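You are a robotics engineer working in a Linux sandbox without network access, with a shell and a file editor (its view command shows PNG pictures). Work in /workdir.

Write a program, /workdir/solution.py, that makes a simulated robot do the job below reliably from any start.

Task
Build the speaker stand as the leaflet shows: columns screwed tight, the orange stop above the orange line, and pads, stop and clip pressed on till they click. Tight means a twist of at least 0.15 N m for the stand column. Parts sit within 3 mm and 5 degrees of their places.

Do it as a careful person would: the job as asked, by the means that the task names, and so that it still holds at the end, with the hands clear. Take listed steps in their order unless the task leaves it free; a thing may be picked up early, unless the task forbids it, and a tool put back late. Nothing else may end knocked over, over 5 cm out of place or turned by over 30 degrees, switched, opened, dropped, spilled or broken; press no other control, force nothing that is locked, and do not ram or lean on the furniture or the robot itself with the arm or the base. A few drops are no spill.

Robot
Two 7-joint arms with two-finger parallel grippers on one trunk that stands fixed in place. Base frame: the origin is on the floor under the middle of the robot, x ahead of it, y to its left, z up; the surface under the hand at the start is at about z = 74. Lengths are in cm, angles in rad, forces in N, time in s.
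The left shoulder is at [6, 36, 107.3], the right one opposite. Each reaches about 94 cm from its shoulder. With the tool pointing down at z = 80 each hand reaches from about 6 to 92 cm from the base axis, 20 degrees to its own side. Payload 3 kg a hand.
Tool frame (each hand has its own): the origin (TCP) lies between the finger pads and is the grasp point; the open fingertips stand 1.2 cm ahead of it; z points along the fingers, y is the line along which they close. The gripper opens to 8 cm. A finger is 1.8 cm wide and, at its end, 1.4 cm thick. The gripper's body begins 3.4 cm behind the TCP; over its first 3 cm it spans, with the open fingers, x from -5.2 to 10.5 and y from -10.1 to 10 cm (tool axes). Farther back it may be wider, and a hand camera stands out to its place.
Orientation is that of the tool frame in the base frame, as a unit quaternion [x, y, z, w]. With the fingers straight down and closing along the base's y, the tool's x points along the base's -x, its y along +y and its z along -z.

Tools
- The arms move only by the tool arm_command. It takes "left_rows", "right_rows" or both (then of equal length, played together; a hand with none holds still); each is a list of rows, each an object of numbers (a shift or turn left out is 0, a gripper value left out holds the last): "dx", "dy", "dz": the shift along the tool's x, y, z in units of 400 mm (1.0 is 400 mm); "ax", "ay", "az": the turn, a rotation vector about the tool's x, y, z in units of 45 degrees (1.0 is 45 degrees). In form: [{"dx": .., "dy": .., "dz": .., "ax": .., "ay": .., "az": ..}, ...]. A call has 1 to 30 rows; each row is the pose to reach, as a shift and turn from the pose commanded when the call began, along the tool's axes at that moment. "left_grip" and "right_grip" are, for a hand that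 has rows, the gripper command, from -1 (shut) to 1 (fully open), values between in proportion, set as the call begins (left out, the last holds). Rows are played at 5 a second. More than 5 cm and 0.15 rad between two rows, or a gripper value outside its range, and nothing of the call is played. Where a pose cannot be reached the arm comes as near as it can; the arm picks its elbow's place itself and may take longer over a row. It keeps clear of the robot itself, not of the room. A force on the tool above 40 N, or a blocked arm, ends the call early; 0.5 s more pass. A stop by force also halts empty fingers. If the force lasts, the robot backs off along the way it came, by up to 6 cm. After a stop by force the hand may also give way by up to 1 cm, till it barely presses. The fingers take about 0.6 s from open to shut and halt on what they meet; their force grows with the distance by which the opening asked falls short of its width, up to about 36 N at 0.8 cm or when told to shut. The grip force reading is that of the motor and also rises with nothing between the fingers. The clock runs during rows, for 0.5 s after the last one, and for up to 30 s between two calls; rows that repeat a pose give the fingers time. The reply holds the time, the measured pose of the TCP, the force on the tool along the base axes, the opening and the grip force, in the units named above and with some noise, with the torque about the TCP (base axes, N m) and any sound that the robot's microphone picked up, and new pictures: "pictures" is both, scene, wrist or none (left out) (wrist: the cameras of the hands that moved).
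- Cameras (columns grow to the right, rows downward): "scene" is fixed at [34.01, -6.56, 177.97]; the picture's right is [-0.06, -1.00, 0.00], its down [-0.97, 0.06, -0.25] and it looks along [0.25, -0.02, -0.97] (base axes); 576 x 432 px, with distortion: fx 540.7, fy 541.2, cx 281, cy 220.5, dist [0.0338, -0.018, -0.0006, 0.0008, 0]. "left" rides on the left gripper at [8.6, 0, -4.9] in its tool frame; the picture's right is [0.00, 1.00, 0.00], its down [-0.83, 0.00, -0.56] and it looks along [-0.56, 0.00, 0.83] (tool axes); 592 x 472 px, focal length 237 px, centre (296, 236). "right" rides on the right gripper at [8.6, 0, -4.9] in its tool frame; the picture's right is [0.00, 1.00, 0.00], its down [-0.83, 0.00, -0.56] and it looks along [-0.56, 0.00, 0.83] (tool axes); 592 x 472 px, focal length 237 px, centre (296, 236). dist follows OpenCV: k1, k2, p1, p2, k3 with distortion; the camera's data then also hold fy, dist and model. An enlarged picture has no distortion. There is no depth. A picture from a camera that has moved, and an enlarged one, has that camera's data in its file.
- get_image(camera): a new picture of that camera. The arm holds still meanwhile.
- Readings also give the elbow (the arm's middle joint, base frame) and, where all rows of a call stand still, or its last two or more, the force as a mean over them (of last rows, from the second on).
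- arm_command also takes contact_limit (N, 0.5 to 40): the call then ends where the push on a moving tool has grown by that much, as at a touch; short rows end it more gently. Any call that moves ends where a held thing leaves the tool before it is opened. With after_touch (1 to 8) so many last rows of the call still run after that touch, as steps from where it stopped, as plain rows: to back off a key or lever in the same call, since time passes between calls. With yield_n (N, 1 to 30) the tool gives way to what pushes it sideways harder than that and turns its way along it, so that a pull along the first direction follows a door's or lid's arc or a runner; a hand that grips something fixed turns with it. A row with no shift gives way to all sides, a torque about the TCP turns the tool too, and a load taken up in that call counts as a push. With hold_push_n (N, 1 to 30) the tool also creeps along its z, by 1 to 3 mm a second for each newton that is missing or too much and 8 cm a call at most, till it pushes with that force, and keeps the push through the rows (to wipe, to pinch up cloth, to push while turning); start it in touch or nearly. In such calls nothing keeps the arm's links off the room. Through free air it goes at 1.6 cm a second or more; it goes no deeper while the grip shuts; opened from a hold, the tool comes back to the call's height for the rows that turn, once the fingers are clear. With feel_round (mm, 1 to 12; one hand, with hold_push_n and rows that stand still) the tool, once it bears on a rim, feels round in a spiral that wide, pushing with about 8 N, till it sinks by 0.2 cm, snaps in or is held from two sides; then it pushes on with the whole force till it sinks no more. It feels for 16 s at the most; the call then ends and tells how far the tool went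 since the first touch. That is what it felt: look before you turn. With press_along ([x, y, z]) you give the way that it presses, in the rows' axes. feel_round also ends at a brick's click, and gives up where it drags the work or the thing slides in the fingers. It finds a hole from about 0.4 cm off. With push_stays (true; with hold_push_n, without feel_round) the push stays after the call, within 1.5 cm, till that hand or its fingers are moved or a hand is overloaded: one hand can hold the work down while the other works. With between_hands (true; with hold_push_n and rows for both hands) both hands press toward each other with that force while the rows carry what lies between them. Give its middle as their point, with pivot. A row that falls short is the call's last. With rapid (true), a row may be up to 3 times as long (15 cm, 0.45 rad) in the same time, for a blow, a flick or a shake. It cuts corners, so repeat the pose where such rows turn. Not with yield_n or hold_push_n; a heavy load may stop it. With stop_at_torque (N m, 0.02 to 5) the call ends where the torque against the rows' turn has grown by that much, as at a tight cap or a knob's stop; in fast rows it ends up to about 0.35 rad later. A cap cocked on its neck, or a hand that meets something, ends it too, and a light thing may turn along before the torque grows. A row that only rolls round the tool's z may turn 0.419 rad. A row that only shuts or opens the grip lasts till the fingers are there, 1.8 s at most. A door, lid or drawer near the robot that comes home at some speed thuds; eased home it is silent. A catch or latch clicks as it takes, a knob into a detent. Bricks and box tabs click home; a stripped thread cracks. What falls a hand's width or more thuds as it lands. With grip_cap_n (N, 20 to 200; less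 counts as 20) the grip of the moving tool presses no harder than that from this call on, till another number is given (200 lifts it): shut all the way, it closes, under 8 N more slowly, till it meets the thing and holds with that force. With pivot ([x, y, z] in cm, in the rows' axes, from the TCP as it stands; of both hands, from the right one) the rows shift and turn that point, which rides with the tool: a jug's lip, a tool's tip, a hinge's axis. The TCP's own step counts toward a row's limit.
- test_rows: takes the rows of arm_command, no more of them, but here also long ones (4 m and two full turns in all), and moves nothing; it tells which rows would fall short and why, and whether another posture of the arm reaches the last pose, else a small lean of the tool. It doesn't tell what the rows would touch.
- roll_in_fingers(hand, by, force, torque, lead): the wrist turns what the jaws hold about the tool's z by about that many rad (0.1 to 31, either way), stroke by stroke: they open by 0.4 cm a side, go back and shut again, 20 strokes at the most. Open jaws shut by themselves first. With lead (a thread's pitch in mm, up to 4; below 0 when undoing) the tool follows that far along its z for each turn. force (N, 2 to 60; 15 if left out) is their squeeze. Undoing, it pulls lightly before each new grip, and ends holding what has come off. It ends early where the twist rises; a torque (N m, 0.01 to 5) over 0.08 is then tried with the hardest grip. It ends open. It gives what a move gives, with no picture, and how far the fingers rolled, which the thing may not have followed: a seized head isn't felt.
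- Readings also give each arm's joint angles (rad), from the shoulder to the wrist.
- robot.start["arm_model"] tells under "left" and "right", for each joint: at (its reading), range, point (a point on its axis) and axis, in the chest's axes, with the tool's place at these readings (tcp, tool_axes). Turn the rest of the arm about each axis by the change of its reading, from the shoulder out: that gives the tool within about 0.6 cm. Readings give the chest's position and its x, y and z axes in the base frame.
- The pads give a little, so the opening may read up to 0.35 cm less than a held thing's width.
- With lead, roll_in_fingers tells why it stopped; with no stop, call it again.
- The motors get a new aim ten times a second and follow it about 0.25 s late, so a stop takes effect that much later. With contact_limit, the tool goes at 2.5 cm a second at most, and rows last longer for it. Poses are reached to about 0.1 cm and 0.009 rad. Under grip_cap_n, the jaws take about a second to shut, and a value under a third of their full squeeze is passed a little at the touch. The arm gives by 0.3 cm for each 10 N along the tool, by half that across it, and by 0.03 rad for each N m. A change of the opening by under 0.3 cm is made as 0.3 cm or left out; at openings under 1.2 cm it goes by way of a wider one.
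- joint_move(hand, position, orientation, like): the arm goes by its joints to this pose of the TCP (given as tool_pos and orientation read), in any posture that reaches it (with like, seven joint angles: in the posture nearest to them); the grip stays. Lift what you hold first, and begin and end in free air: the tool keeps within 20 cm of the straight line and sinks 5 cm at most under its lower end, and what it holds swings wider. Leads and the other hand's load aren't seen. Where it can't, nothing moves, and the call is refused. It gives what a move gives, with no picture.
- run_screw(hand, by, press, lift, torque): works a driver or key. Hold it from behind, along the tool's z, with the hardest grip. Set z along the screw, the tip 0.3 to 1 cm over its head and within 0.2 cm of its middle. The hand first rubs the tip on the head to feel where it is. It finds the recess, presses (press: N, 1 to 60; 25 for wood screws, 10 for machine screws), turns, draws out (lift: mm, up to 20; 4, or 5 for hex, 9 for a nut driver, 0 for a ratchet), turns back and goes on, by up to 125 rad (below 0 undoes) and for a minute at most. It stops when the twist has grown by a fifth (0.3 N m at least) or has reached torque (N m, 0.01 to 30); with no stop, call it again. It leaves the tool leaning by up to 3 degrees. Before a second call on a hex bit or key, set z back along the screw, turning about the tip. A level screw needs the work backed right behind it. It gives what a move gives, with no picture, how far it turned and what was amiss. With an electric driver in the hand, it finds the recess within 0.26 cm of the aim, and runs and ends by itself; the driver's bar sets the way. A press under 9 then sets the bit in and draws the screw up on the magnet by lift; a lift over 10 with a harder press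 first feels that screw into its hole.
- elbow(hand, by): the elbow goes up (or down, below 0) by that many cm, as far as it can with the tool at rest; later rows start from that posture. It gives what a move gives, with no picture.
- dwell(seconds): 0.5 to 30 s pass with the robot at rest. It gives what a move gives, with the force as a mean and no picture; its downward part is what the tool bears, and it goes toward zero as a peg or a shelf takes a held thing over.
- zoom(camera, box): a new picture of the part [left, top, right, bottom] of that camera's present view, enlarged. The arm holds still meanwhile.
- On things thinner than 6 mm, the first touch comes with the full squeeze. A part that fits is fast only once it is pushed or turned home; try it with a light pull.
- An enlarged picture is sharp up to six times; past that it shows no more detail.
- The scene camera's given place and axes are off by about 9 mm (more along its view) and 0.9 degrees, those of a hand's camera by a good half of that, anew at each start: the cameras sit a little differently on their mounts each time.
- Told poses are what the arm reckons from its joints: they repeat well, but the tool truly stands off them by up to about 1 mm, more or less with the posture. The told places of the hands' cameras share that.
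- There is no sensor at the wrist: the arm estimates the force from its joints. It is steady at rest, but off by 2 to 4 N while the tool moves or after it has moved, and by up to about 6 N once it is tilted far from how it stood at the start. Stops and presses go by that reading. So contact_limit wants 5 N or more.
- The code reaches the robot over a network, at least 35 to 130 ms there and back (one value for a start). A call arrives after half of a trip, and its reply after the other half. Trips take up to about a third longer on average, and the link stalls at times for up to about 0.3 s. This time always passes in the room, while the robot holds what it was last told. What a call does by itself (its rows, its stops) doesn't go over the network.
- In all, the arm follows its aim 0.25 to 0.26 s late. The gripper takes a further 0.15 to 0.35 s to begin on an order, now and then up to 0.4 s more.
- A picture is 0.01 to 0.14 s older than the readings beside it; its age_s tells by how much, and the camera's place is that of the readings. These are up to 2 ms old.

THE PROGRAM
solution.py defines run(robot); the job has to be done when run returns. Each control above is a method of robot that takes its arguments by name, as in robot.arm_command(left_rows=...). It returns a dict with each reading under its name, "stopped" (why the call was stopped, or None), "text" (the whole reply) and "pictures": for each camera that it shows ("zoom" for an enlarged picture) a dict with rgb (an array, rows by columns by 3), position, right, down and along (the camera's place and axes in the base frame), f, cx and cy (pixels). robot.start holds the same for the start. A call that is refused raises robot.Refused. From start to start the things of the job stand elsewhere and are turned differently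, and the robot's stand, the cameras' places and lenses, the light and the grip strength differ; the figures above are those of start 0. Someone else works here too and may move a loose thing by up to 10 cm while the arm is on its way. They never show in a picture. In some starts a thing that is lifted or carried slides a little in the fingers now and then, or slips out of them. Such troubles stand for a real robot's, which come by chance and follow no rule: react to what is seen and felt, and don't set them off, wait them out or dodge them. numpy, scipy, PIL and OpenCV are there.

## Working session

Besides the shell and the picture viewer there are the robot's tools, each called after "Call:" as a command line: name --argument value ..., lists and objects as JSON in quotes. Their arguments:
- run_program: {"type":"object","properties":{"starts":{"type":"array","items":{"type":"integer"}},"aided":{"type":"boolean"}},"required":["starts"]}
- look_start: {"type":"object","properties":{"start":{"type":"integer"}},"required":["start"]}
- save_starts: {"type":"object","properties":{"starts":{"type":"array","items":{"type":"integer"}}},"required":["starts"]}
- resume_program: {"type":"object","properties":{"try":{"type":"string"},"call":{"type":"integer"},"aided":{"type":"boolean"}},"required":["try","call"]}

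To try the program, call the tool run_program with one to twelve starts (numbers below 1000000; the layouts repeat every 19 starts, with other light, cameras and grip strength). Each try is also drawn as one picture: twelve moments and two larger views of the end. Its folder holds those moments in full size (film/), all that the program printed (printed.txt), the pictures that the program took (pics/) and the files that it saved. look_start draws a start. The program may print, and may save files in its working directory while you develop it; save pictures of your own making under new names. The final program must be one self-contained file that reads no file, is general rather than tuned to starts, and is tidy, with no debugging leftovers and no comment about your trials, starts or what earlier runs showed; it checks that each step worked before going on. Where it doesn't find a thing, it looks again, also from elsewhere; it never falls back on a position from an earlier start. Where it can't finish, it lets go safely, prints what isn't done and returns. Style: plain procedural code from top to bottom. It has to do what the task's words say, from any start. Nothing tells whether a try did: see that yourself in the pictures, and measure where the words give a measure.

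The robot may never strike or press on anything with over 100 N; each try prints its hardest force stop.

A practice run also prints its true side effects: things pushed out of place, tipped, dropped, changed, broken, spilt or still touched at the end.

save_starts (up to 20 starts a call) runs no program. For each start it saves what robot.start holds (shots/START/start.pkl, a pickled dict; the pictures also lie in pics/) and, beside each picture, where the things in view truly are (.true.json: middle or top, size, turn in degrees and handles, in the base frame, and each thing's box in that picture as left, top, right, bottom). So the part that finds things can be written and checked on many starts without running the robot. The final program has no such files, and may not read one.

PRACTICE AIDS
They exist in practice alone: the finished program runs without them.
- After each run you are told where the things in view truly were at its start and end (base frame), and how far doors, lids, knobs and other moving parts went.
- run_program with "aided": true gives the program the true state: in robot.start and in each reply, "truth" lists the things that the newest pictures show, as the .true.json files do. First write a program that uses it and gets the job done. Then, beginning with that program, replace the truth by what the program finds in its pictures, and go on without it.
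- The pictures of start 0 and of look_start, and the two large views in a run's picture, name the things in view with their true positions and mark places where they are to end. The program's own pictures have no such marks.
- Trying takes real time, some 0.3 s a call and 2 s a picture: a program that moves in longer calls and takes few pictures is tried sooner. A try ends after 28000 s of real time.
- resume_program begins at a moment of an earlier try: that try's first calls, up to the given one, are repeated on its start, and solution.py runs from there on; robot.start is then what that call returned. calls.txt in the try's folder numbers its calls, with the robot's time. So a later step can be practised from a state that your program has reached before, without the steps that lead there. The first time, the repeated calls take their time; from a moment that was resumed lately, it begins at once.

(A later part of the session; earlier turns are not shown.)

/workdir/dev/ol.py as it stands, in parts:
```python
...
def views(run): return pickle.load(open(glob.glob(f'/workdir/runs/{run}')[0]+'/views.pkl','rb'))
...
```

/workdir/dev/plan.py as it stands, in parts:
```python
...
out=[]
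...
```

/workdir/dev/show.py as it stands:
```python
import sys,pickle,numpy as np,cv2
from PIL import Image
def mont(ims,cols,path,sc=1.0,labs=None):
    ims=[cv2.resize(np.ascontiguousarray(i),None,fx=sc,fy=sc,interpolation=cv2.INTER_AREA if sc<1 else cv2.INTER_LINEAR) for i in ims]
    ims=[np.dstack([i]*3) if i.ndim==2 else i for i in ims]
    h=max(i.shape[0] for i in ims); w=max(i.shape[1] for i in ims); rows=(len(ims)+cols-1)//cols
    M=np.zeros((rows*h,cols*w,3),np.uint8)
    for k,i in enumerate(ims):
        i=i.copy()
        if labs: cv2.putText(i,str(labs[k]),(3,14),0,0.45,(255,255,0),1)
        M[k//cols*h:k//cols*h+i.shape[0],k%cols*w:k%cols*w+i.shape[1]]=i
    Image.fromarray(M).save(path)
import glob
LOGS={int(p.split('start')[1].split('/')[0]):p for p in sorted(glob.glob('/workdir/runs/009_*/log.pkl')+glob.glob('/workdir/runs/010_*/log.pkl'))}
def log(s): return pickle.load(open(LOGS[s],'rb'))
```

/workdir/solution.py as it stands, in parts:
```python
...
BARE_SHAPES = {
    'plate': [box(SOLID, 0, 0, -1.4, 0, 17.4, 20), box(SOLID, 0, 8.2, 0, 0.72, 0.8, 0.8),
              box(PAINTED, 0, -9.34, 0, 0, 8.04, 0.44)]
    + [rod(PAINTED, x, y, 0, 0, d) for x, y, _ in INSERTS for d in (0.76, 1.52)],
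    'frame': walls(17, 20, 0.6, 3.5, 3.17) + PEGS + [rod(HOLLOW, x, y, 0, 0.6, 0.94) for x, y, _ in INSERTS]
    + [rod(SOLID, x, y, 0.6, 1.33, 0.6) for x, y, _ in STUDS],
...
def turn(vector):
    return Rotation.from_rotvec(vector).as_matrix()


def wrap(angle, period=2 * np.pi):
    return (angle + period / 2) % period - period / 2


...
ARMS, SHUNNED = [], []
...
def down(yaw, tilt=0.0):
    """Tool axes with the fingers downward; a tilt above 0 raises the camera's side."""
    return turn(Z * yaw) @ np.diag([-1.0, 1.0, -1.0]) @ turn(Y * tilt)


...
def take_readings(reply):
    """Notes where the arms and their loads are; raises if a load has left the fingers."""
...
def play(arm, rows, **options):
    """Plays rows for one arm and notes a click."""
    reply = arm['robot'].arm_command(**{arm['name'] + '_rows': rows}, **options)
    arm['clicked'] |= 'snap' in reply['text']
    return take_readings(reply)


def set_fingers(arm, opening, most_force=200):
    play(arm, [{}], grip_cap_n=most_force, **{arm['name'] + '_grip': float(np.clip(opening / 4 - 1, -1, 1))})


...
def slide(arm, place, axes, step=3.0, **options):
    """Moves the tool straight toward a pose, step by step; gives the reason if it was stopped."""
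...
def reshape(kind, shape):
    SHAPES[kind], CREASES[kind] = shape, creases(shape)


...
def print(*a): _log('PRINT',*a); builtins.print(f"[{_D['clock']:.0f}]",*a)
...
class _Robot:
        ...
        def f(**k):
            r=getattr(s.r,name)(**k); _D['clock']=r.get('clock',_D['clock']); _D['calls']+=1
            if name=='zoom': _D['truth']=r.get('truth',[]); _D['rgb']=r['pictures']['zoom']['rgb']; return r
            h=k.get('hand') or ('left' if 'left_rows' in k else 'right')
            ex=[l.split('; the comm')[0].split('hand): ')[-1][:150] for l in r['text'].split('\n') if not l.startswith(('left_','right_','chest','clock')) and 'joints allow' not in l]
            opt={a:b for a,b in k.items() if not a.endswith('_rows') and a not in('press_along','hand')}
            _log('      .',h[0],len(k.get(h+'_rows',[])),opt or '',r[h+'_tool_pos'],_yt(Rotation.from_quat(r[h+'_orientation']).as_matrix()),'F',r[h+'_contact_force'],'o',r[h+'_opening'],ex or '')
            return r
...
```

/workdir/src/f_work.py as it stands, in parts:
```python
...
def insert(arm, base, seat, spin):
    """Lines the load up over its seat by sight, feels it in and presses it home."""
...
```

```bash
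cd /workdir && cat > dev/x0.py <<'E'


# ---- experiment harness
import builtins
def boot(robot):
    st=robot.start
    for kind, shape in BARE_SHAPES.items(): reshape(kind, shape)
    ARMS[:] = [dict(kind='hand', name=name, side=side, robot=robot, load=None, clicked=False, trim=np.zeros(6),
                    shoulder=np.array([6, 36 * side, 107.3])) for name, side in (('left', 1), ('right', -1))]
    take_readings(robot.dwell(seconds=0.5))
_F=open('out.txt','w')
def say(*a): builtins.print(*a,file=_F,flush=True)
def truth(robot,cam='right'):
    T=robot.get_image(camera=cam)['truth']; return T
def state(T):
    g=lambda n:sorted([t for t in T if t['name']==n],key=lambda t:(round(t['centre'][0]/4),t['centre'][1]))
    return dict(ring=[t['yaw'] for t in g('damper ring')],col=[t['yaw'] for t in g('stand column')],plate=[(t['centre'][:2],t['yaw']) for t in g('stand base plate')],frame=[(t['centre'],t['yaw'],t['tilt']) for t in g('top frame')])
def note(r):
    return [l.split('(the readings')[0][-40:] for l in r['text'].split('\n') if 'passed its' in l or 'heard' in l]
E
cat > dev/x1.py <<'E'
def run(robot):
    boot(robot); L,R=ARMS; rng=np.random.default_rng(1)
    def one(tag,y,yaw,tilt,force,how='push',opening=0,x=6.6):
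        T=truth(robot); f=[t for t in T if t['name']=='top frame'][0]; A=turn(Z*np.radians(f['yaw']))
        p=np.r_[f['centre'][:2],84.4]+A@[-x,y,0]+np.r_[rng.normal(0,0.08,2),0]
        axes=down(np.radians(yaw),tilt); place=p-axes@[0.6*np.sign(-axes[2,0].round(2)),0,1.2]
        slide(R,place+1.5*Z,axes)
        if abs(R['opening']-opening)>0.2: set_fingers(R,opening)
        slide(R,place+0.8*Z,axes); slide(R,place-0.4*Z,axes,0.15,contact_limit=6); z=R['place'][2]
        if how=='push': r=play(R,[{}]*12,hold_push_n=force,press_along=(-R['axes'][2]).tolist(),push_stays=True)
        else:
            d=-R['axes'][2]*force*0.03/40; r=play(R,[dict(dx=d[0]*k,dy=d[1]*k,dz=d[2]*k) for k in (0.33,0.66,1,1,1,1)])
        n=note(r); F=r['right_contact_force']; o=r['right_opening']
        r=play(L,[{}]*10); n+=note(r)
        slide(R,R['place']+1.5*Z,axes)
        a,b=state(T),state(truth(robot))
        d=lambda k:[int(wrap(j-i,360)) for i,j in zip(a[k],b[k])]
        say(tag,y,yaw,tilt,force,how,opening,'| z',z,'F',F,r['right_contact_force'],'o',o,n,'ring',d('ring'),'col',d('col'),b['plate'])
    for k in range(4): one('A',2.6,30,-0.25,14)
    for k in range(4):
        one('mid',0,30,-0.25,14); one('tilt',2.6,30,-0.5,14); one('flat',2.6,30,0,14); one('low',2.6,30,-0.25,7)
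        one('rows',2.6,30,-0.25,10,'rows'); one('open',2.6,30,-0.25,14,opening=0.5); one('yaw90',2.6,88,-0.25,14); one('A',2.6,30,-0.25,14)
        one('y1',1.3,45,-0.25,14); one('y-',-2.6,150,-0.25,14)
E
cat src/*.py dev/x0.py dev/x1.py > solution.py
```

```text
(no output)
```

Call:
resume_program --try "015_start1" --call 520 --aided true

```text
start 1: the program ran to its end; ended at 1697 s after 362 calls; force stops 10, the hardest at 456 N; side effects: stand pad is still touched; picture: runs/016_start1/film.png
truly, at the start (base frame, cm): stand base plate middle [45.4, -22.9, 75.1], turned 88.0 degrees; top frame middle [49.2, -49.8, 76.5], turned -83.0 degrees; damper ring middle [53.1, 15.8, 75.1], turned -86.0 degrees; damper ring middle [53.5, 9.8, 75.1], turned -86.0 degrees; damper ring middle [54.0, 3.8, 75.1], turned -86.0 degrees; damper ring middle [54.5, -2.1, 75.1], turned -86.0 degrees; stand column middle [62.5, 16.5, 79.6], turned -86.0 degrees; cork pad middle [44.1, 15.1, 75.1], turned -86.0 degrees; stand column middle [63.0, 10.6, 79.6], turned -86.0 degrees; cork pad middle [44.5, 9.1, 75.1], turned -86.0 degrees; stand column middle [63.5, 4.6, 79.6], turned -86.0 degrees; cork pad middle [45.0, 3.1, 75.1], turned -86.0 degrees; stand column middle [63.9, -1.4, 79.6], turned -86.0 degrees; cork pad middle [45.5, -2.8, 75.1], turned -86.0 degrees; front stop middle [63.2, -43.0, 75.7], turned -83.0 degrees; cable clip middle [63.5, -49.1, 75.2], turned 89.0 degrees
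truly, at the end (base frame, cm): stand base plate middle [45.8, -23.1, 75.1], turned 87.0 degrees; top frame middle [45.9, -23.1, 84.5], turned 87.0 degrees; damper ring middle [50.3, -30.1, 83.1], turned -81.0 degrees; damper ring middle [40.7, -29.6, 83.1], turned -56.0 degrees; damper ring middle [51.0, -16.7, 83.1], turned -55.0 degrees; damper ring middle [41.5, -16.1, 83.1], turned -84.0 degrees; stand column middle [41.4, -16.1, 79.7], turned -162.0 degrees; cork pad middle [53.8, -30.3, 85.1], turned -148.0 degrees; stand column middle [51.0, -16.7, 79.7], turned -104.0 degrees; cork pad middle [37.3, -29.4, 85.1], turned -134.0 degrees; stand column middle [40.7, -29.6, 79.7], turned -134.0 degrees; cork pad middle [52.7, -13.0, 86.9], turned -145.0 degrees; stand column middle [50.3, -30.1, 79.7], turned -109.0 degrees; cork pad middle [45.5, -2.8, 75.1], turned -86.0 degrees; front stop middle [63.2, -43.0, 75.7], turned -83.0 degrees; frame tray middle [52.7, -49.3, 74.9], turned -83.0 degrees
```

```bash
cd /workdir; cut -c1-250 runs/016_start1/out.txt; cat runs/016_start1/printed.txt | tail -5
```

```text
A 2.6 30 -0.25 14 push 0 | z 85.79 F [-4.5, 5.2, 8.3] [-0.4, 1.1, 1.3] o 0.5 ['ce on the tool passed its limit at 43 N '] ring [0, 0, 0, 0] col [0, 0, 0, 0] [([45.3, -23.0], 88.0)]
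A 2.6 30 -0.25 14 push 0 | z 85.82 F [-10.6, 1.3, 16.3] [-10.4, 1.1, 16.4] o 0.0 ['ce on the tool passed its limit at 56 N '] ring [0, 0, 0, 0] col [0, 0, 0, 0] [([45.3, -23.0], 88.0)]
A 2.6 30 -0.25 14 push 0 | z 85.81 F [-0.1, -0.2, 6.1] [0.3, -0.2, 5.0] o 0.0 ['ce on the tool passed its limit at 50 N '] ring [0, 0, 0, 0] col [0, 0, 0, 0] [([45.3, -23.0], 88.0)]
A 2.6 30 -0.25 14 push 0 | z 85.81 F [-4.6, 0.7, 10.4] [-2.6, 0.7, 8.7] o 0.0 ['ce on the tool passed its limit at 95 N '] ring [1, 0, 0, 0] col [0, 0, 0, 0] [([45.3, -23.0], 88.0)]
mid 0 30 -0.25 14 push 0 | z 85.77 F [-0.5, 0.4, 3.0] [0.2, 1.0, 2.3] o 0.0 ['ce on the tool passed its limit at 56 N '] ring [0, 0, 0, 0] col [0, 0, 0, 0] [([45.3, -23.0], 88.0)]
tilt 2.6 30 -0.5 14 push 0 | z 85.92 F [1.1, 1.5, 13.4] [1.6, 1.0, 16.6] o 0.0 [] ring [0, 0, 0, 0] col [0, 0, 0, 0] [([45.3, -23.0], 88.0)]
flat 2.6 30 0 14 push 0 | z 87.08 F [-0.9, -0.1, 6.5] [-1.1, 0.0, 6.7] o 0.0 ['e on the tool passed its limit at 368 N '] ring [10, -10, 3, 4] col [0, 0, -7, -4] [([45.5, -23.1], 88.0)]
low 2.6 30 -0.25 7 push 0 | z 85.8 F [-1.0, 0.6, 5.6] [-1.6, 0.2, 6.4] o 0.0 [] ring [-10, -2, 2, -1] col [-2, -1, 9, -4] [([45.8, -23.2], 87.0)]
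rows 2.6 30 -0.25 10 rows 0 | z 85.83 F [-2.2, 0.2, 14.4] [-2.0, 0.5, 14.4] o 0.0 [] ring [-1, 0, 0, 0] col [0, 0, 0, 0] [([45.8, -23.2], 87.0)]
open 2.6 30 -0.25 14 push 0.5 | z 85.81 F [-1.0, 1.0, 10.5] [-2.3, 0.0, 15.8] o 0.4 [] ring [0, 0, 1, 0] col [0, 0, 0, 0] [([45.8, -23.2], 87.0)]
yaw90 2.6 88 -0.25 14 push 0 | z 85.84 F [-4.7, 0.0, 15.3] [-4.6, 0.2, 12.4] o 0.0 [] ring [0, 0, -1, -1] col [0, 0, 0, 0] [([45.8, -23.2], 87.0)]
A 2.6 30 -0.25 14 push 0 | z 85.83 F [-3.3, -1.5, 15.2] [-3.0, -1.4, 14.7] o 0.0 [] ring [0, 0, 1, 0] col [0, 0, 0, 0] [([45.8, -23.2], 87.0)]
y1 1.3 45 -0.25 14 push 0 | z 85.81 F [-1.5, 1.1, 10.3] [0.6, 2.3, 10.2] o 0.0 [] ring [0, 0, 0, 0] col [0, 0, 0, 0] [([45.8, -23.2], 87.0)]
y- -2.6 150 -0.25 14 push 0 | z 86.55 F [-3.9, -1.2, 14.0] [-3.9, -1.2, 14.0] o 0.0 [] ring [0, 0, 0, 0] col [0, 0, 0, 0] [([45.8, -23.2], 87.0)]
mid 0 30 -0.25 14 push 0 | z 85.81 F [-3.3, -0.7, 18.5] [-2.5, -0.1, 13.7] o 0.0 [] ring [0, 0, 0, 1] col [0, 0, 0, 0] [([45.8, -23.2], 87.0)]
tilt 2.6 30 -0.5 14 push 0 | z 85.92 F [-0.6, -1.3, 15.2] [0.1, 0.0, 12.3] o 0.0 [] ring [0, 0, 0, 0] col [0, 0, 0, 0] [([45.8, -23.2], 87.0)]
flat 2.6 30 0 14 push 0 | z 85.63 F [-2.6, -1.1, 15.3] [-2.4, -1.0, 15.6] o 0.0 [] ring [0, 0, 0, 0] col [0, 0, 0, 0] [([45.8, -23.2], 87.0)]
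low 2.6 30 -0.25 7 push 0 | z 85.78 F [-0.5, 1.0, 5.3] [-1.1, 0.3, 10.1] o 0.0 [] ring [-1, 0, 0, 0] col [0, 0, 0, 0] [([45.8, -23.2], 87.0)]
rows 2.6 30 -0.25 10 rows 0 | z 85.82 F [-2.0, -0.3, 14.4] [-2.0, -0.1, 14.3] o 0.0 [] ring [0, 0, 0, 0] col [0, 0, 0, 0] [([45.8, -23.2], 87.0)]
open 2.6 30 -0.25 14 push 0.5 | z 85.81 F [-4.0, -2.1, 16.4] [-3.2, -2.3, 17.2] o 0.4 [] ring [1, -1, 0, 0] col [0, 0, 0, 0] [([45.8, -23.2], 87.0)]
yaw90 2.6 88 -0.25 14 push 0 | z 85.84 F [-5.0, -2.4, 21.8] [-0.9, 0.8, 11.8] o 0.0 [] ring [0, 0, 0, 0] col [0, 0, 0, 0] [([45.8, -23.2], 87.0)]
A 2.6 30 -0.25 14 push 0 | z 85.79 F [-1.6, -1.8, 17.4] [-1.2, -1.6, 16.7] o 0.0 [] ring [0, 0, 0, 0] col [0, 0, 0, 0] [([45.8, -23.2], 87.0)]
y1 1.3 45 -0.25 14 push 0 | z 85.82 F [-0.6, -0.1, 12.5] [-1.5, -0.5, 16.4] o 0.0 [] ring [0, 0, 0, 0] col [0, 0, 0, 0] [([45.8, -23.2], 87.0)]
y- -2.6 150 -0.25 14 push 0 | z 86.17 F [-1.0, -1.3, 15.7] [-0.1, -0.6, 13.0] o 0.04 [] ring [0, 0, 0, 0] col [0, 0, 0, 0] [([45.8, -23.2], 87.0)]
mid 0 30 -0.25 14 push 0 | z 85.81 F [-0.7, -1.5, 10.8] [-1.1, -1.5, 11.4] o 0.0 [] ring [-1, 0, 0, 0] col [0, 0, 0, 0] [([45.8, -23.2], 87.0)]
tilt 2.6 30 -0.5 14 push 0 | z 85.93 F [-1.5, -2.8, 13.3] [-1.6, -2.7, 13.5] o 0.0 [] ring [0, 0, 0, 0] col [0, 0, 0, 0] [([45.8, -23.2], 87.0)]
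flat 2.6 30 0 14 push 0 | z 85.63 F [-1.8, -0.6, 12.0] [-1.1, -0.4, 11.9] o 0.0 [] ring [0, 0, 0, 0] col [0, 0, 0, 0] [([45.8, -23.2], 87.0)]
low 2.6 30 -0.25 7 push 0 | z 85.79 F [0.2, 0.5, 4.6] [0.1, 0.5, 5.4] o 0.0 [] ring [0, 0, 0, 0] col [0, 0, 0, 0] [([45.8, -23.2], 87.0)]
rows 2.6 30 -0.25 10 rows 0 | z 85.83 F [-3.0, -1.5, 15.0] [-8.4, -5.4, 26.2] o 0.0 [] ring [1, 0, 0, 0] col [0, 0, 0, 0] [([45.8, -23.2], 87.0)]
open 2.6 30 -0.25 14 push 0.5 | z 85.8 F [-2.8, -1.6, 12.0] [-4.1, -2.5, 18.4] o 0.4 [] ring [0, 0, 0, 0] col [0, 0, 0, 0] [([45.8, -23.2], 87.0)]
yaw90 2.6 88 -0.25 14 push 0 | z 85.81 F [-3.6, 0.1, 15.9] [-3.2, 0.5, 13.2] o 0.0 [] ring [0, 0, 0, 0] col [0, 0, 0, 0] [([45.8, -23.2], 87.0)]
A 2.6 30 -0.25 14 push 0 | z 85.79 F [-0.7, -0.6, 9.3] [-3.7, -1.9, 17.8] o 0.0 [] ring [0, 0, 0, 0] col [0, 0, 0, 0] [([45.8, -23.2], 87.0)]
y1 1.3 45 -0.25 14 push 0 | z 85.82 F [-2.2, -1.2, 12.8] [-2.2, -1.2, 12.9] o 0.0 [] ring [0, 0, 0, 0] col [0, 0, 0, 0] [([45.8, -23.1], 87.0)]
y- -2.6 150 -0.25 14 push 0 | z 86.42 F [-2.8, 1.3, 12.6] [-3.3, 0.8, 16.1] o 0.0 [] ring [0, 0, 0, 0] col [0, 0, 0, 0] [([45.8, -23.1], 87.0)]
mid 0 30 -0.25 14 push 0 | z 85.81 F [-3.5, -1.3, 11.1] [-4.5, -1.9, 15.5] o 0.0 [] ring [0, 0, 0, 0] col [0, 0, 0, 0] [([45.8, -23.1], 87.0)]
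tilt 2.6 30 -0.5 14 push 0 | z 85.92 F [0.9, -1.7, 15.5] [0.4, -1.8, 14.5] o 0.0 [] ring [0, 0, 0, 0] col [0, 0, 0, 0] [([45.8, -23.1], 87.0)]
flat 2.6 30 0 14 push 0 | z 85.63 F [-4.3, -0.8, 14.6] [-4.1, -0.6, 14.7] o 0.0 [] ring [0, 1, 0, 0] col [0, 0, 0, 0] [([45.8, -23.1], 87.0)]
low 2.6 30 -0.25 7 push 0 | z 85.82 F [3.0, 0.8, 5.4] [2.5, 0.4, 4.2] o 0.0 [] ring [0, 0, 0, 0] col [0, 0, 0, 0] [([45.8, -23.1], 87.0)]
rows 2.6 30 -0.25 10 rows 0 | z 85.81 F [-3.2, 0.0, 14.4] [-3.3, -0.1, 14.4] o 0.0 [] ring [0, 0, 0, 0] col [0, 0, 0, 0] [([45.8, -23.1], 87.0)]
open 2.6 30 -0.25 14 push 0.5 | z 85.81 F [-3.4, 0.4, 10.8] [-1.4, -0.9, 14.4] o 0.42 [] ring [0, 0, 0, 0] col [0, 0, 0, 0] [([45.8, -23.1], 87.0)]
yaw90 2.6 88 -0.25 14 push 0 | z 85.82 F [-3.1, -0.3, 15.8] [-2.6, 0.0, 12.7] o 0.0 [] ring [0, 0, 0, 0] col [0, 0, 0, 0] [([45.8, -23.1], 87.0)]
A 2.6 30 -0.25 14 push 0 | z 85.81 F [-2.8, -0.7, 15.9] [-1.2, 0.3, 12.6] o 0.0 [] ring [0, 0, 0, 0] col [0, 0, 0, 0] [([45.8, -23.1], 87.0)]
y1 1.3 45 -0.25 14 push 0 | z 85.81 F [-1.7, 1.7, 11.7] [-1.4, 1.7, 11.4] o 0.0 [] ring [0, 0, 0, 0] col [0, 0, 0, 0] [([45.8, -23.1], 87.0)]
y- -2.6 150 -0.25 14 push 0 | z 85.83 F [0.8, -2.6, 13.9] [0.8, -2.3, 13.9] o 0.0 [] ring [0, 0, 0, 0] col [0, 0, 0, 0] [([45.8, -23.1], 87.0)]
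```

```bash
cd /workdir && cat > dev/jolt.py <<'E'
import sys,re; sys.path.insert(0,'/workdir/dev')
from ol import *
for run in sys.argv[1:]:
    V=views(run); L=open(f'/workdir/runs/{run}/out.txt').read().split('\n'); last={}; lc=0; print('==',run)
    for v in V:
        T=v['truth']; fr=[t for t in T if t['name']=='top frame' and t['centre'][2]>83]; pl=[t for t in T if 'plate' in t['name']]
        if not fr or not pl or fr[0]['centre'][2]>84.7: continue
        A=turn(Z*np.radians(pl[0]['yaw'])); now={}
        for t in T:
            if t['name'] in('damper ring','stand column'):
                l=(np.array(t['centre'])-pl[0]['centre'])@A; now[t['name'][-4]+'+-'[int(l[0]<0)]+'+-'[int(l[1]<0)]]=t['yaw']-pl[0]['yaw']
        ch={k:int(wrap(now[k]-last[k],360)) for k in now if k in last and abs(wrap(now[k]-last[k],360))>=2}
        acts=[l for l in L if l[:6].strip() and re.match(r'\s*[\d.]+ #',l) and lc<float(l.split()[0])<=v['clock']+0.01 and ('push_stays' in l or 'feel_round' in l)]
        a=' '.join(('HOLD' if 'push_stays' in l else 'PRESS')+l.split('. ')[1][0]+'/'+l.split('tilt ')[1].split()[0]+('*' if 'snap' in l else '') for l in acts)
        if not last: print('   first',{k:int(wrap(x,360)) for k,x in sorted(now.items())},'frame off',((np.array(fr[0]['centre'])-pl[0]['centre'])@A).round(2),fr[0]['yaw']-pl[0]['yaw'])
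        if a or ch: print(f"   {v['clock']:.0f}",a,ch or '')
        last.update(now); lc=v['clock']+0.02
E
python3 dev/jolt.py 015_start14 015_start0 015_start1 015_start8 015_start3 015_start17
```

```text
== 015_start14
   first {'l++': -36, 'l+-': -65, 'l-+': -18, 'l--': -64, 'r++': -79, 'r+-': -95, 'r-+': -36, 'r--': -21} frame off [ 0.09 -0.11  9.4 ] 0.0
   963 PRESSr/-0.01* PRESSl/-0.00 PRESSl/-0.01 PRESSl/-0.01 PRESSl/0.00 PRESSr/0.03 
   1003 HOLDl/-0.25 
   1017 PRESSr/0.01* 
   1056 HOLDr/-0.25 
   1070 PRESSl/0.03* 
   1109 HOLDl/-0.25 
   1122 PRESSr/0.01* 
   1162 HOLDr/-0.24 {'r-+': -32, 'r++': 4, 'r+-': 65, 'r--': -4, 'l+-': 19, 'l-+': -3}
   1178 PRESSl/-0.00* 
   1218 HOLDl/-0.50 
   1229 PRESSr/-0.28* 
== 015_start0
   first {'l++': -163, 'l+-': -133, 'l-+': -147, 'l--': -139, 'r++': -179, 'r+-': 127, 'r-+': -179, 'r--': 122} frame off [-0.09 -0.03  9.4 ] 0.0
   1180 PRESSr/-0.01* PRESSr/-0.00 PRESSr/-0.27 PRESSl/-0.01 PRESSl/0.00 PRESSr/0.02 
   1226 PRESSr/-0.01 
   1269 HOLDl/-0.51 
   1285 PRESSr/-0.05* 
   1386 HOLDr/-0.51 
   1396 PRESSl/0.56 
   1435 HOLDr/-0.51 
   1477 HOLDl/-0.50 
   1493 PRESSr/-0.01* 
   1608 HOLDr/-0.25 
   1627 PRESSl/-0.01* 
   1666 HOLDl/-0.50 {'r-+': -2}
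   1671 PRESSr/-0.28 {'r++': -3, 'r-+': 6, 'r--': 66, 'l--': 5}
   1692 PRESSr/-0.33* 
== 015_start1
   first {'l++': 112, 'l+-': 176, 'l-+': 140, 'l--': 161, 'r++': -159, 'r+-': -146, 'r-+': -144, 'r--': -175} frame off [0.  0.  9.4] 0.0
   1062 PRESSl/-0.56* PRESSr/0.00 PRESSr/-0.00 PRESSr/0.00 PRESSr/0.01 PRESSr/-0.01 
   1106 HOLDl/-0.50 
   1119 PRESSr/-0.02* 
   1162 HOLDl/-0.24 
   1174 PRESSr/-0.01* 
   1235 HOLDr/-0.24 {'r--': 16, 'r-+': -5, 'r+-': -5, 'l+-': -3, 'l--': 6}
   1266 HOLDr/-0.25 
   1280 PRESSl/-0.01* {'r--': -2}
   1381 HOLDr/-0.25 
   1394 PRESSl/-0.01* 
   1435 HOLDl/-0.51 
   1451 PRESSr/-0.27* 
== 015_start8
   first {'l++': 36, 'l+-': 21, 'l-+': 50, 'l--': 19, 'r++': -1, 'r+-': -24, 'r-+': -34, 'r--': -2} frame off [-0.09 -0.03  9.4 ] -1.0
   1523 PRESSr/-0.00 PRESSr/0.00 PRESSr/-0.02 PRESSr/-0.25 PRESSr/-0.29* PRESSr/0.00 PRESSr/-0.00 PRESSl/-0.01 PRESSl/-0.01 PRESSr/-0.00 
   1564 HOLDl/-0.50 
   1581 PRESSr/-0.02* 
   1621 HOLDl/-0.51 
   1636 PRESSr/-0.28* 
   1676 HOLDl/-0.50 
   1692 PRESSr/-0.01* 
   1727 HOLDr/-0.25 
   1745 PRESSl/-0.01* 
   1787 HOLDl/-0.50 
   1802 PRESSr/-0.27* 
== 015_start3
   first {'l++': -163, 'l+-': -162, 'l-+': -162, 'l--': -178, 'r++': -150, 'r+-': -135, 'r-+': -167, 'r--': 176} frame off [0.  0.  9.4] 0.0
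   1124 PRESSl/-0.01* PRESSl/-0.01 PRESSl/-0.01 PRESSl/-0.00 PRESSl/-0.01 PRESSr/-0.00 
   1165 HOLDl/-0.26 
   1178 PRESSr/-0.01* 
   1221 HOLDr/-0.50 
   1239 PRESSl/-0.02* 
   1281 HOLDl/-0.25 
   1295 PRESSr/-0.25* 
   1334 HOLDr/-0.25 
   1351 PRESSl/-0.01* 
   1390 HOLDl/-0.50 
   1405 PRESSr/-0.27* 
== 015_start17
   first {'l++': -1, 'l+-': 18, 'l-+': 17, 'l--': 16, 'r++': 46, 'r+-': 56, 'r-+': 61, 'r--': 16} frame off [-0.09 -0.05  9.4 ] -1.0
   1036 PRESSr/-0.01* PRESSl/-0.00 PRESSl/-0.01 PRESSl/-0.00 PRESSl/-0.01 PRESSr/-0.00 
   1073 HOLDl/-0.25 
   1087 PRESSr/0.02* 
   1184 HOLDr/-0.50 
   1197 PRESSl/0.02* 
   1236 HOLDl/-0.24 {'r--': -18, 'r+-': -88, 'r-+': -14, 'l++': -5, 'l-+': 6, 'l+-': -2}
   1253 PRESSr/-0.27* 
   1289 HOLDr/-0.25 
   1302 PRESSl/0.01* 
   1340 HOLDl/-0.50 
   1352 PRESSr/-0.31* 
```

```bash
cd /workdir; ls; ls src dev runs; wc -l src/*; cat build.sh
```

```text
__pycache__
build.sh
dev
mont.py
old
pics
runs
shots
solution.py
src
start0
dev:
appendix.py
cal.pkl
ctx.sh
e1.py
e2.py
e3.py
e4.py
e5.py
e6.py
ed.py
jolt.py
lay.py
leaf.pkl
lib0.py
lib1.py
limit1.py
off.py
ol.py
p1.py
p2.py
plan.py
q.py
show.py
t1.py
t2.py
t3.py
t4.py
t5.py
t6.py
t7.py
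t8.py
t9.py
vt.py
x0.py
x1.py

runs:
001_start0
003_start8
004_start13
005_start7
006_start7
007_start14
008_start14
009_start13
009_start8
010_start18
010_start2
010_start22
010_start31
010_start35
010_start42
010_start6
010_start9
011_start14
012_start14
013_start2
013_start9
014_start2
014_start6
014_start8
014_start9
015_start0
015_start1
015_start14
015_start17
015_start3
015_start8
016_start1

src:
a_shapes.py
b_vision.py
c_world.py
d_arms.py
e_look.py
f_work.py
   61 src/a_shapes.py
  202 src/b_vision.py
  140 src/c_world.py
  173 src/d_arms.py
  162 src/e_look.py
  394 src/f_work.py
 1132 total
#!/bin/bash
cd /workdir
if [ "$1" = final ]; then cat src/*.py > solution.py; else cat src/*.py dev/appendix.py $1 > solution.py; fi
python3 -m py_compile solution.py && wc -l solution.py
```

```bash
cd /workdir; cat src/f_work.py
```

```text
# ---------------------------------------------------------------- taking and putting

SPARE_OPENING = 1.1


def grips_of(kind):
    """The ways to hold a part: the tool's place and axes in the part's axes, the width held, and a cost."""
    if kind == 'frame':
        return [(np.array([x, 0, 1.25]), down(yaw), 3.5, 0) for x in (-6.75, 6.75) for yaw in (np.pi / 2, -np.pi / 2)]
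    hub, grips = Z * {'column': 5.9, 'stop': 1.6}.get(kind, SIZES[kind][2] / 2), []
    for across in (0 * Z, Z * np.pi / 2, X * np.pi / 2)[:{'clip': 3, 'stop': 2}.get(kind, 1)]:
        for axes in (turn(across) @ down(0, tilt) for tilt in YAWS):
            width, depth = np.abs(axes[:, 1]) @ SIZES[kind], 0.85 + 0.6 * np.prod(np.sort(np.abs(axes[:, 2]))[1:])
            for shallow in (0,) if kind in ROUND else (0, 0.6):
                grips.append((hub - axes[:, 2] * (depth + shallow), axes, width, 6 * shallow + 4 * (width > 5)))
    return grips


def fingertip_poses(arm, point, tilts):
    """The poses in which the shut fingers can touch a point from above, as (cost, place, axes)."""
    options = []
    for axes in (down(yaw, tilt) for yaw in YAWS for tilt in tilts):
        place = point - axes @ [0.6 * np.sign(-axes[2, 0].round(2)), 0, 1.2]
        options.append((effort(arm, place + 0.7 * Z, axes, 0, THINGS), place, axes))
    return [option for option in options if option[0] < np.inf]


def guards_for(arm, base, seat):
    """The poses in which this arm can keep the frame from tipping under a push at the seat; None on the plate."""
    if base['kind'] != 'frame':
        return None
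    x = 6.6 * np.sign(base['axes'][1, 0]) * arm['side']
    points = [seat_place(base, np.array([x, -y * np.sign(seat[1]), 0.6])) for y in (0, 2.6)]
    return [(cost, place, axes, bulk_of(arm, place, axes)) for point in points
            for cost, place, axes in fingertip_poses(arm, point, (-0.5, -0.25, 0.25, 0.5))]


def best_guard(guards, arm, place, axes):
    """The guard (cost, place, axes) that best leaves room for this arm to work at a pose."""
    if not guards:
        return (0 if guards is None else np.inf), None, None
    own = np.vstack([bulk_of(arm, place + height * Z, axes) for height in (0, 4)])
    balls = np.array([guard[3] for guard in guards])[:, :, None]
    room = (np.linalg.norm(balls[..., :3] - own[:, :3], axis=3) - balls[..., 3] - own[:, 3]).min((1, 2))
    costs = [guard[0] for guard in guards] + np.where(room > 1.5, np.maximum(5 - room, 0) ** 2, np.inf)
    return costs.min(), *guards[costs.argmin()][1:3]


def ways_to_carry(arm, parts, goals, most_tilt, guards=None):
    """For each grip, the cheapest way for this arm to take one of the parts to one of the goals (place, axes, cost)."""
    kind, ways = parts[0]['kind'], []
    spins = [turn(Z * angle) for angle in (YAWS if kind in ROUND else (0,) if kind == 'frame' else (0, np.pi))]
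    for at, grip, width, cost in grips_of(kind):
        def cost_at(place, axes, part, guards=None):
            pose = place + axes @ at, axes @ grip
            return effort(arm, *pose, min(width + SPARE_OPENING, 8), all_but(part)) + best_guard(guards, arm, *pose)[0]

        take = min(((cost_at(part['place'], part['axes'] @ spin, part), part, spin)
                    for part in parts for spin in spins), key=lambda option: option[0])
        if take[0] < np.inf:
            puts = [(extra + cost_at(place, axes @ spin, take[1], guards), place, axes @ spin)
                    for place, axes, extra in goals for spin in spins if -(axes @ spin @ grip)[2, 2] > np.cos(most_tilt)]
            put = min(puts, key=lambda option: option[0], default=(np.inf, None, None))
            ways.append((cost + take[0] + put[0], arm, take[1], take[2], (at, grip, width), put[1], put[2]))
    return ways


def pick(arm, part, spin, at, grip, width):
    """Takes a part with this grip, once two looks in a row agree on where it lies, and lifts it."""
    part['axes'] = part['axes'] @ spin
    park(other(arm))
    for attempt in range(5):
        travel(arm, part['place'] + part['axes'] @ at + 6 * Z, part['axes'] @ grip)
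        if attempt == 0:
            set_fingers(arm, width + SPARE_OPENING)
        if locate(arm, part) < 0.15 and attempt:
            break
    place, axes = part['place'] + part['axes'] @ at, part['axes'] @ grip
    if effort(arm, place + 0.1 * Z, axes, min(width + SPARE_OPENING - 0.2, 8), all_but(part)) == np.inf:
        raise RuntimeError(f"there is no room for this grip on the {part['kind']}")
    move(arm, place + 3.3 * Z, axes)
    move(arm, place, axes, 0.3, contact_limit=10)
    set_fingers(arm, 0, 20 if part['kind'] == 'ring' else 200)
    if not -0.55 < arm['opening'] - width < 0.25:
        part['seen'] = False
        SHUNNED.append((arm['name'], place, axes))
        raise RuntimeError(f"the fingers did not get hold of the {part['kind']}")
    arm.update(width=arm['opening'], origin=(part['place'], part['axes']), clicked=False)
    note_load(arm, part)
    rise(arm, 2.5)


def tool_for(arm, place, axes, height=0.0):
    """The pose of the tool that brings its load this height above a pose."""
    axes = axes @ arm['lie'].T
    return place - axes @ arm['offset'] + Z * height, axes


def let_go(arm):
    arm['load'] = None
    set_fingers(arm, arm['width'] + SPARE_OPENING)
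    rise(arm, 6)


def set_down(arm, place, axes):
    """Puts the load down at a pose; where it has come to rest has to be seen afresh."""
    part = arm['load']
    travel(arm, *tool_for(arm, place, axes, 2.5))
    slide(arm, *tool_for(arm, place, axes, -0.3), 0.15, contact_limit=6)
    part['seen'] = False
    let_go(arm)


def restand(parts, near):
    """Puts a part that cannot go straight to its seat on a free spot: upright, or else lying toward the robot."""
    kind, goals = parts[0]['kind'], []
    spots = [thing['place'] + thing['axes'] @ spot for thing in known('plate', 'column tray', 'frame tray')
             for spot in (lattice((-3, 3), (-4, 0, 3), 0) if thing['kind'] == 'plate' else lattice((-6, 0, 6), (-9, -3, 3, 9), 0.4))]
    room = lattice(*[np.linspace(-1, 1, 7) * (max(SIZES[kind]) / 2 + 2)] * 2, 0.7)
    spots = [spot for spot in spots if gaps(spot + room, all_but(parts[0])).min() > 0.5]
    for spot in sorted(spots, key=lambda spot: np.linalg.norm(spot - near))[:6]:
        for yaw in YAWS:
            tips = [(X * np.pi / 2, 20), (X * (np.pi / 2 + 0.26), 20)]
            tips += [(X * 0.26, 0), (Y * 0.26, 0)][:0 if kind == 'column' else 1 if kind in ROUND else 2]
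            for tip, cost in tips:
                axes = turn(Z * yaw) @ turn(tip)
                cost += 0.2 * np.linalg.norm(spot - near) + 6 * (1 + axes[0, 2]) * (cost > 0)
                goals.append((spot + resting(kind, axes), axes, cost))
    ways = [way for arm in ARMS for way in ways_to_carry(arm, parts[:1], goals, 1.1)]
    arm, part, spin, grip, place, axes = cheapest(ways, f'take the {kind}')
    pick(arm, part, spin, *grip)
    set_down(arm, place, axes)


# ---------------------------------------------------------------- seating and fastening

def height_in_seat(part, base, seat):
    """How high a part stands over its seat; infinite if it stands beside the seat or askew."""
    offset, axes = (part['place'] - base['place']) @ base['axes'] - seat, base['axes'].T @ part['axes']
    square = part['kind'] in ROUND or (axes[0, 0] if part['kind'] == 'frame' else abs(axes[0, 0])) > np.cos(0.1)
    return offset[2] if np.linalg.norm(offset[:2]) < 0.35 and axes[2, 2] > np.cos(0.08) and square else np.inf


def is_engaged(part, base, seat):
    return height_in_seat(part, base, seat) < ENTRY[part['kind']] - (0.15 if part['kind'] == 'column' else 0.3)


def bear_down(arm, place, axes, force, **options):
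    """Sets the shut fingertips down gently at a pose and presses straight down."""
    travel(arm, place + 3 * Z, axes)
    set_fingers(arm, 0)
    move(arm, place + 1.2 * Z, axes)
    slide(arm, place - 0.4 * Z, axes, 0.15, contact_limit=6)
    play(arm, [{}] * 12, hold_push_n=force, press_along=(-arm['axes'][2]).tolist(), **options)
    if abs(arm['place'][2] - place[2]) > 0.8:
        raise RuntimeError('the fingertips do not bear where they should')


def hold_frame(arm, base, seat, place, axes):
    """Has the other hand hold the frame down, if the seat is on it, for this arm's work at a pose."""
    if base['kind'] == 'frame':
        guard = cheapest([best_guard(guards_for(other(arm), base, seat), arm, place, axes)], 'hold the frame down')
        bear_down(other(arm), *guard, 14, push_stays=True)


def release_frame(arm, base):
    if base['kind'] == 'frame':
        rise(other(arm), 5)


def insert(arm, base, seat, spin):
    """Lines the load up over its seat by sight, feels it in and presses it home."""
    part = arm['load']
    entry, force = ENTRY[part['kind']], 29 if part['kind'] in CLICKING else 8

    def over_seat(height):
        return tool_for(arm, seat_place(base, seat), base['axes'] @ spin, height)

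    locate_load(arm)
    travel(arm, *over_seat(entry + 3))
    locate(arm, base)
    hold_frame(arm, base, seat, *over_seat(0))
    for _ in range(3):
        for _ in range(3):
            move(arm, *over_seat(entry + 1))
            locate_load(arm)
            locate(arm, base)
            if np.linalg.norm(over_seat(entry + 1)[0] - arm['place']) < 0.3:
                break
        move(arm, *over_seat(entry + 0.4), 0.5, slack=0.05)
        slide(arm, *over_seat(0.4 if part['kind'] == 'column' else 0), 0.15, contact_limit=6)
        if part['kind'] in CLICKING or not is_engaged(part, base, seat) or part['kind'] != 'column':
            play(arm, [{}] * 5, hold_push_n=force, feel_round=4, press_along=(-arm['axes'][2]).tolist())
        if not arm['clicked']:
            locate_load(arm)
            locate(arm, base)
        if arm['clicked'] or is_engaged(part, base, seat):
            part['fast'] = arm['clicked']
            let_go(arm)
            return release_frame(arm, base)
        rise(arm, 1.2)
    raise RuntimeError(f"the {part['kind']} does not go into its seat")


def push_home(part, base, seat):
    """Presses a part that sits loosely in its seat with the fingertips."""
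    top, options = part['place'] + Z * SIZES[part['kind']][2], []
    for arm in ARMS:
        guards = guards_for(other(arm), base, seat)
        options += [(cost + best_guard(guards, arm, place, axes)[0], arm, place, axes)
                    for cost, place, axes in fingertip_poses(arm, top, (-0.25, 0, 0.25, 0.5))]
    arm, place, axes = cheapest(options, f"press the {part['kind']}")
    park(other(arm))
    travel(arm, place + 3 * Z, axes)
    hold_frame(arm, base, seat, place, axes)
    arm['clicked'] = False
    bear_down(arm, place, axes, 30 if part['kind'] in CLICKING else 8)
    part['fast'] = arm['clicked']
    rise(arm, 6)
    release_frame(arm, base)
    return arm


def screw(column, plate, seat):
    """Turns a column that stands in its insert till the twist is a good deal more than the 0.15 N m asked for."""
    def grasp():
        return seat_place(plate, seat) + Z * (6.75 + np.clip(column['place'][2] - plate['place'][2], 0, 0.55))

    arm, axes = cheapest([(effort(arm, grasp(), down(yaw), 4, all_but(column))
                           + 0.03 * np.linalg.norm(arm['place'] - grasp()), arm, down(yaw))
                          for arm in ARMS for yaw in YAWS], 'turn the column')
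    park(other(arm))
    travel(arm, grasp() + 6 * Z, axes)
    set_fingers(arm, 4)
    locate(arm, plate)
    move(arm, grasp() + 4 * Z, axes)
    move(arm, grasp(), axes, 0.3, contact_limit=10)
    move(arm, grasp(), axes, 0.3, slack=0.06)
    for _ in range(2):
        reply = take_readings(arm['robot'].roll_in_fingers(hand=arm['name'], by=31, force=15, torque=0.22, lead=1.25))
        column['fast'] = 'torque asked for' in reply['text']
        if reply['stopped']:
            break
    set_fingers(arm, 4)
    rise(arm, 6)
    return arm


def bring(parts, base, seat):
    """Takes one of the loose parts to the seat and gives the part and the arm; or only stands one up, and gives None."""
    kind, ways = parts[0]['kind'], []
    for arm in ARMS:
        goal = seat_place(base, seat) + Z * 0.5 * (kind == 'column'), base['axes'], 0
        ways += ways_to_carry(arm, parts, [goal], 1.35 if kind == 'column' else 0.6, guards_for(other(arm), base, seat))
    if min((way[0] for way in ways), default=np.inf) == np.inf:
        restand(parts, seat_place(base, seat))
        return None, None
    arm, part, spin, grip, _, axes = cheapest(ways, f'take the {kind}')
    seat_spin = base['axes'].T @ axes
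    pick(arm, part, spin, *grip)
    insert(arm, base, seat, seat_spin)
    return part, arm


# ---------------------------------------------------------------- the job

def reshape(kind, shape):
    SHAPES[kind], CREASES[kind] = shape, creases(shape)


def find_missing(*kinds):
    """Looks again for things that have gone from their places: there first, then all over the work area."""
    for kind in kinds:
        last = [thing['place'] for thing in known(kind) if not thing['seen'] and thing['place'][2] > 0]
        elsewhere = [thing['place'] for thing in known('plate', 'column tray', 'frame tray') if thing['seen']]
        find(kind, last + elsewhere, 15, toppled=True)
        if not any(thing['seen'] for thing in known(kind)):
            raise LookupError(f'the {kind} is nowhere to be seen')


def recover():
    """Puts back what is held and takes both hands up from the work."""
    for arm in sorted(ARMS, key=lambda arm: not arm['load']):
        try:
            if arm['load']:
                rise(arm, 2.5)
                park(other(arm)) if other(arm)['place'][2] > 90 else rise(other(arm), 6)
                set_down(arm, *arm['origin'])
        except RuntimeError as trouble:
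            print(trouble)
        if arm['load']:
            slide(arm, np.r_[arm['place'][:2], TABLE], arm['axes'], 0.2, contact_limit=6)
            arm['load']['seen'] = False
            let_go(arm)
        elif arm['place'][2] < 92:
            if arm['opening'] > 0.2:
                set_fingers(arm, arm['opening'] + 1)
            rise(arm, 6)


def mount(kind, base, seat):
    """Does one step of the leaflet, and goes on trying till a look shows that the part is home."""
    for attempt in range(12):
        if attempt % 6 == 0:
            SHUNNED.clear()
        try:
            find_missing('plate', base['kind'], kind)
            parts = [part for part in known(kind) if part['seen']]
            part = next((part for part in parts if is_engaged(part, base, seat)), None)
            if part is None or kind == 'frame':
                part, arm = bring(parts, base, seat)
            else:
                arm = screw(part, base, seat) if kind == 'column' else push_home(part, base, seat)
            if part is None:
                continue
            if part['fast']:
                part.update(place=seat_place(base, seat))
            locate(arm, base)
            locate(arm, part, rise=0.3)
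            if height_in_seat(part, base, seat) < 0.25 and (part['fast'] or kind in ('ring', 'frame')):
                if kind != 'frame':
                    THINGS[:] = all_but(part)
                    reshape(base['kind'], SHAPES[base['kind']] + [(role, is_round, middle + seat, half)
                                                                  for role, is_round, middle, half in SHAPES[kind]])
                return
        except RuntimeError as trouble:
            print(f'Trying again: {trouble}.')
            recover()
    raise LookupError(f'the {kind} would not go home')


def survey():
    """Finds the plate, calibrates both cameras on it, and finds the trays, the parts and what stands near them."""
    left, right = ARMS
    plate, leaflet = known('plate')[0], known('leaflet')[0]
    for arm in (right, left):
        for _ in range(3):
            try:
                find('plate', [np.array([58.0, y, TABLE]) for y in (-12, 12, -36)], 22, [arm])
                if plate['seen']:
                    find('leaflet', [plate['place'] + 14 * X], 21, [arm])
                    calibrate(arm, plate)
                    break
            except RuntimeError as trouble:
                print(f'Trying again: {trouble}.')
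        else:
            raise LookupError('the base plate could not be measured')
        leaflet['seen'] = arm is left
        tray = known('column tray' if arm is left else 'frame tray')[0]
        beside = plate['place'] + 27 * Y * arm['side']
        find(tray['kind'], [beside], 12, [arm])
        for kind in ('ring', 'pad', 'column') if arm is left else ('frame', 'stop', 'basket', 'clip'):
            middle = tray['place'] if tray['seen'] else beside
            find(kind, [middle + 20 * (X - Y) if kind == 'basket' else middle], 15, [arm])


def wake(robot):
    """Sets up the arms from the first readings, and the list of things that are yet to be found."""
    start = robot.start
    for kind, shape in BARE_SHAPES.items():
        reshape(kind, shape)
    THINGS[:] = [dict(kind=kind, place=np.zeros(3), axes=np.eye(3), seen=False, fast=False)
                 for kind in FOUND for _ in range(4 if kind in ROUND else 1)]
    ARMS[:] = [dict(kind='hand', name=name, side=side, robot=robot, load=None, clicked=False, trim=np.zeros(6),
                    shoulder=np.array([6, 36 * side, start['chest position'][2]])) for name, side in (('left', 1), ('right', -1))]
    take_readings(start)
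    for arm in ARMS:
        arm['first view'] = view_of(arm, start['pictures'][arm['name']])


def run(robot):
    wake(robot)
    plate, frame = known('plate')[0], known('frame')[0]
    steps = ([('clip', plate, CLIP_SEAT)] + [('column', plate, insert) for insert in INSERTS]
             + [('ring', plate, insert + 7 * Z) for insert in INSERTS] + [('frame', plate, FRAME_SEAT)]
             + [('pad', frame, stud) for stud in STUDS] + [('stop', frame, STOP_SEAT)])
    try:
        survey()
        order = [kind for kind, _, _ in steps]
        steps.sort(key=lambda step: (order.index(step[0]), -np.linalg.norm(seat_place(plate, step[2]) - ARMS[0]['shoulder'])))
        while steps:
            mount(*steps[0])
            steps.pop(0)
        print('The speaker stand is built.')
    except (LookupError, RuntimeError, robot.Refused) as trouble:
        print(f"Stopped because {trouble}. Not done: {', '.join(kind for kind, _, _ in steps)}.")
        recover()
    for arm in ARMS:
        try:
            park(arm)
        except RuntimeError as trouble:
            print(trouble)
```

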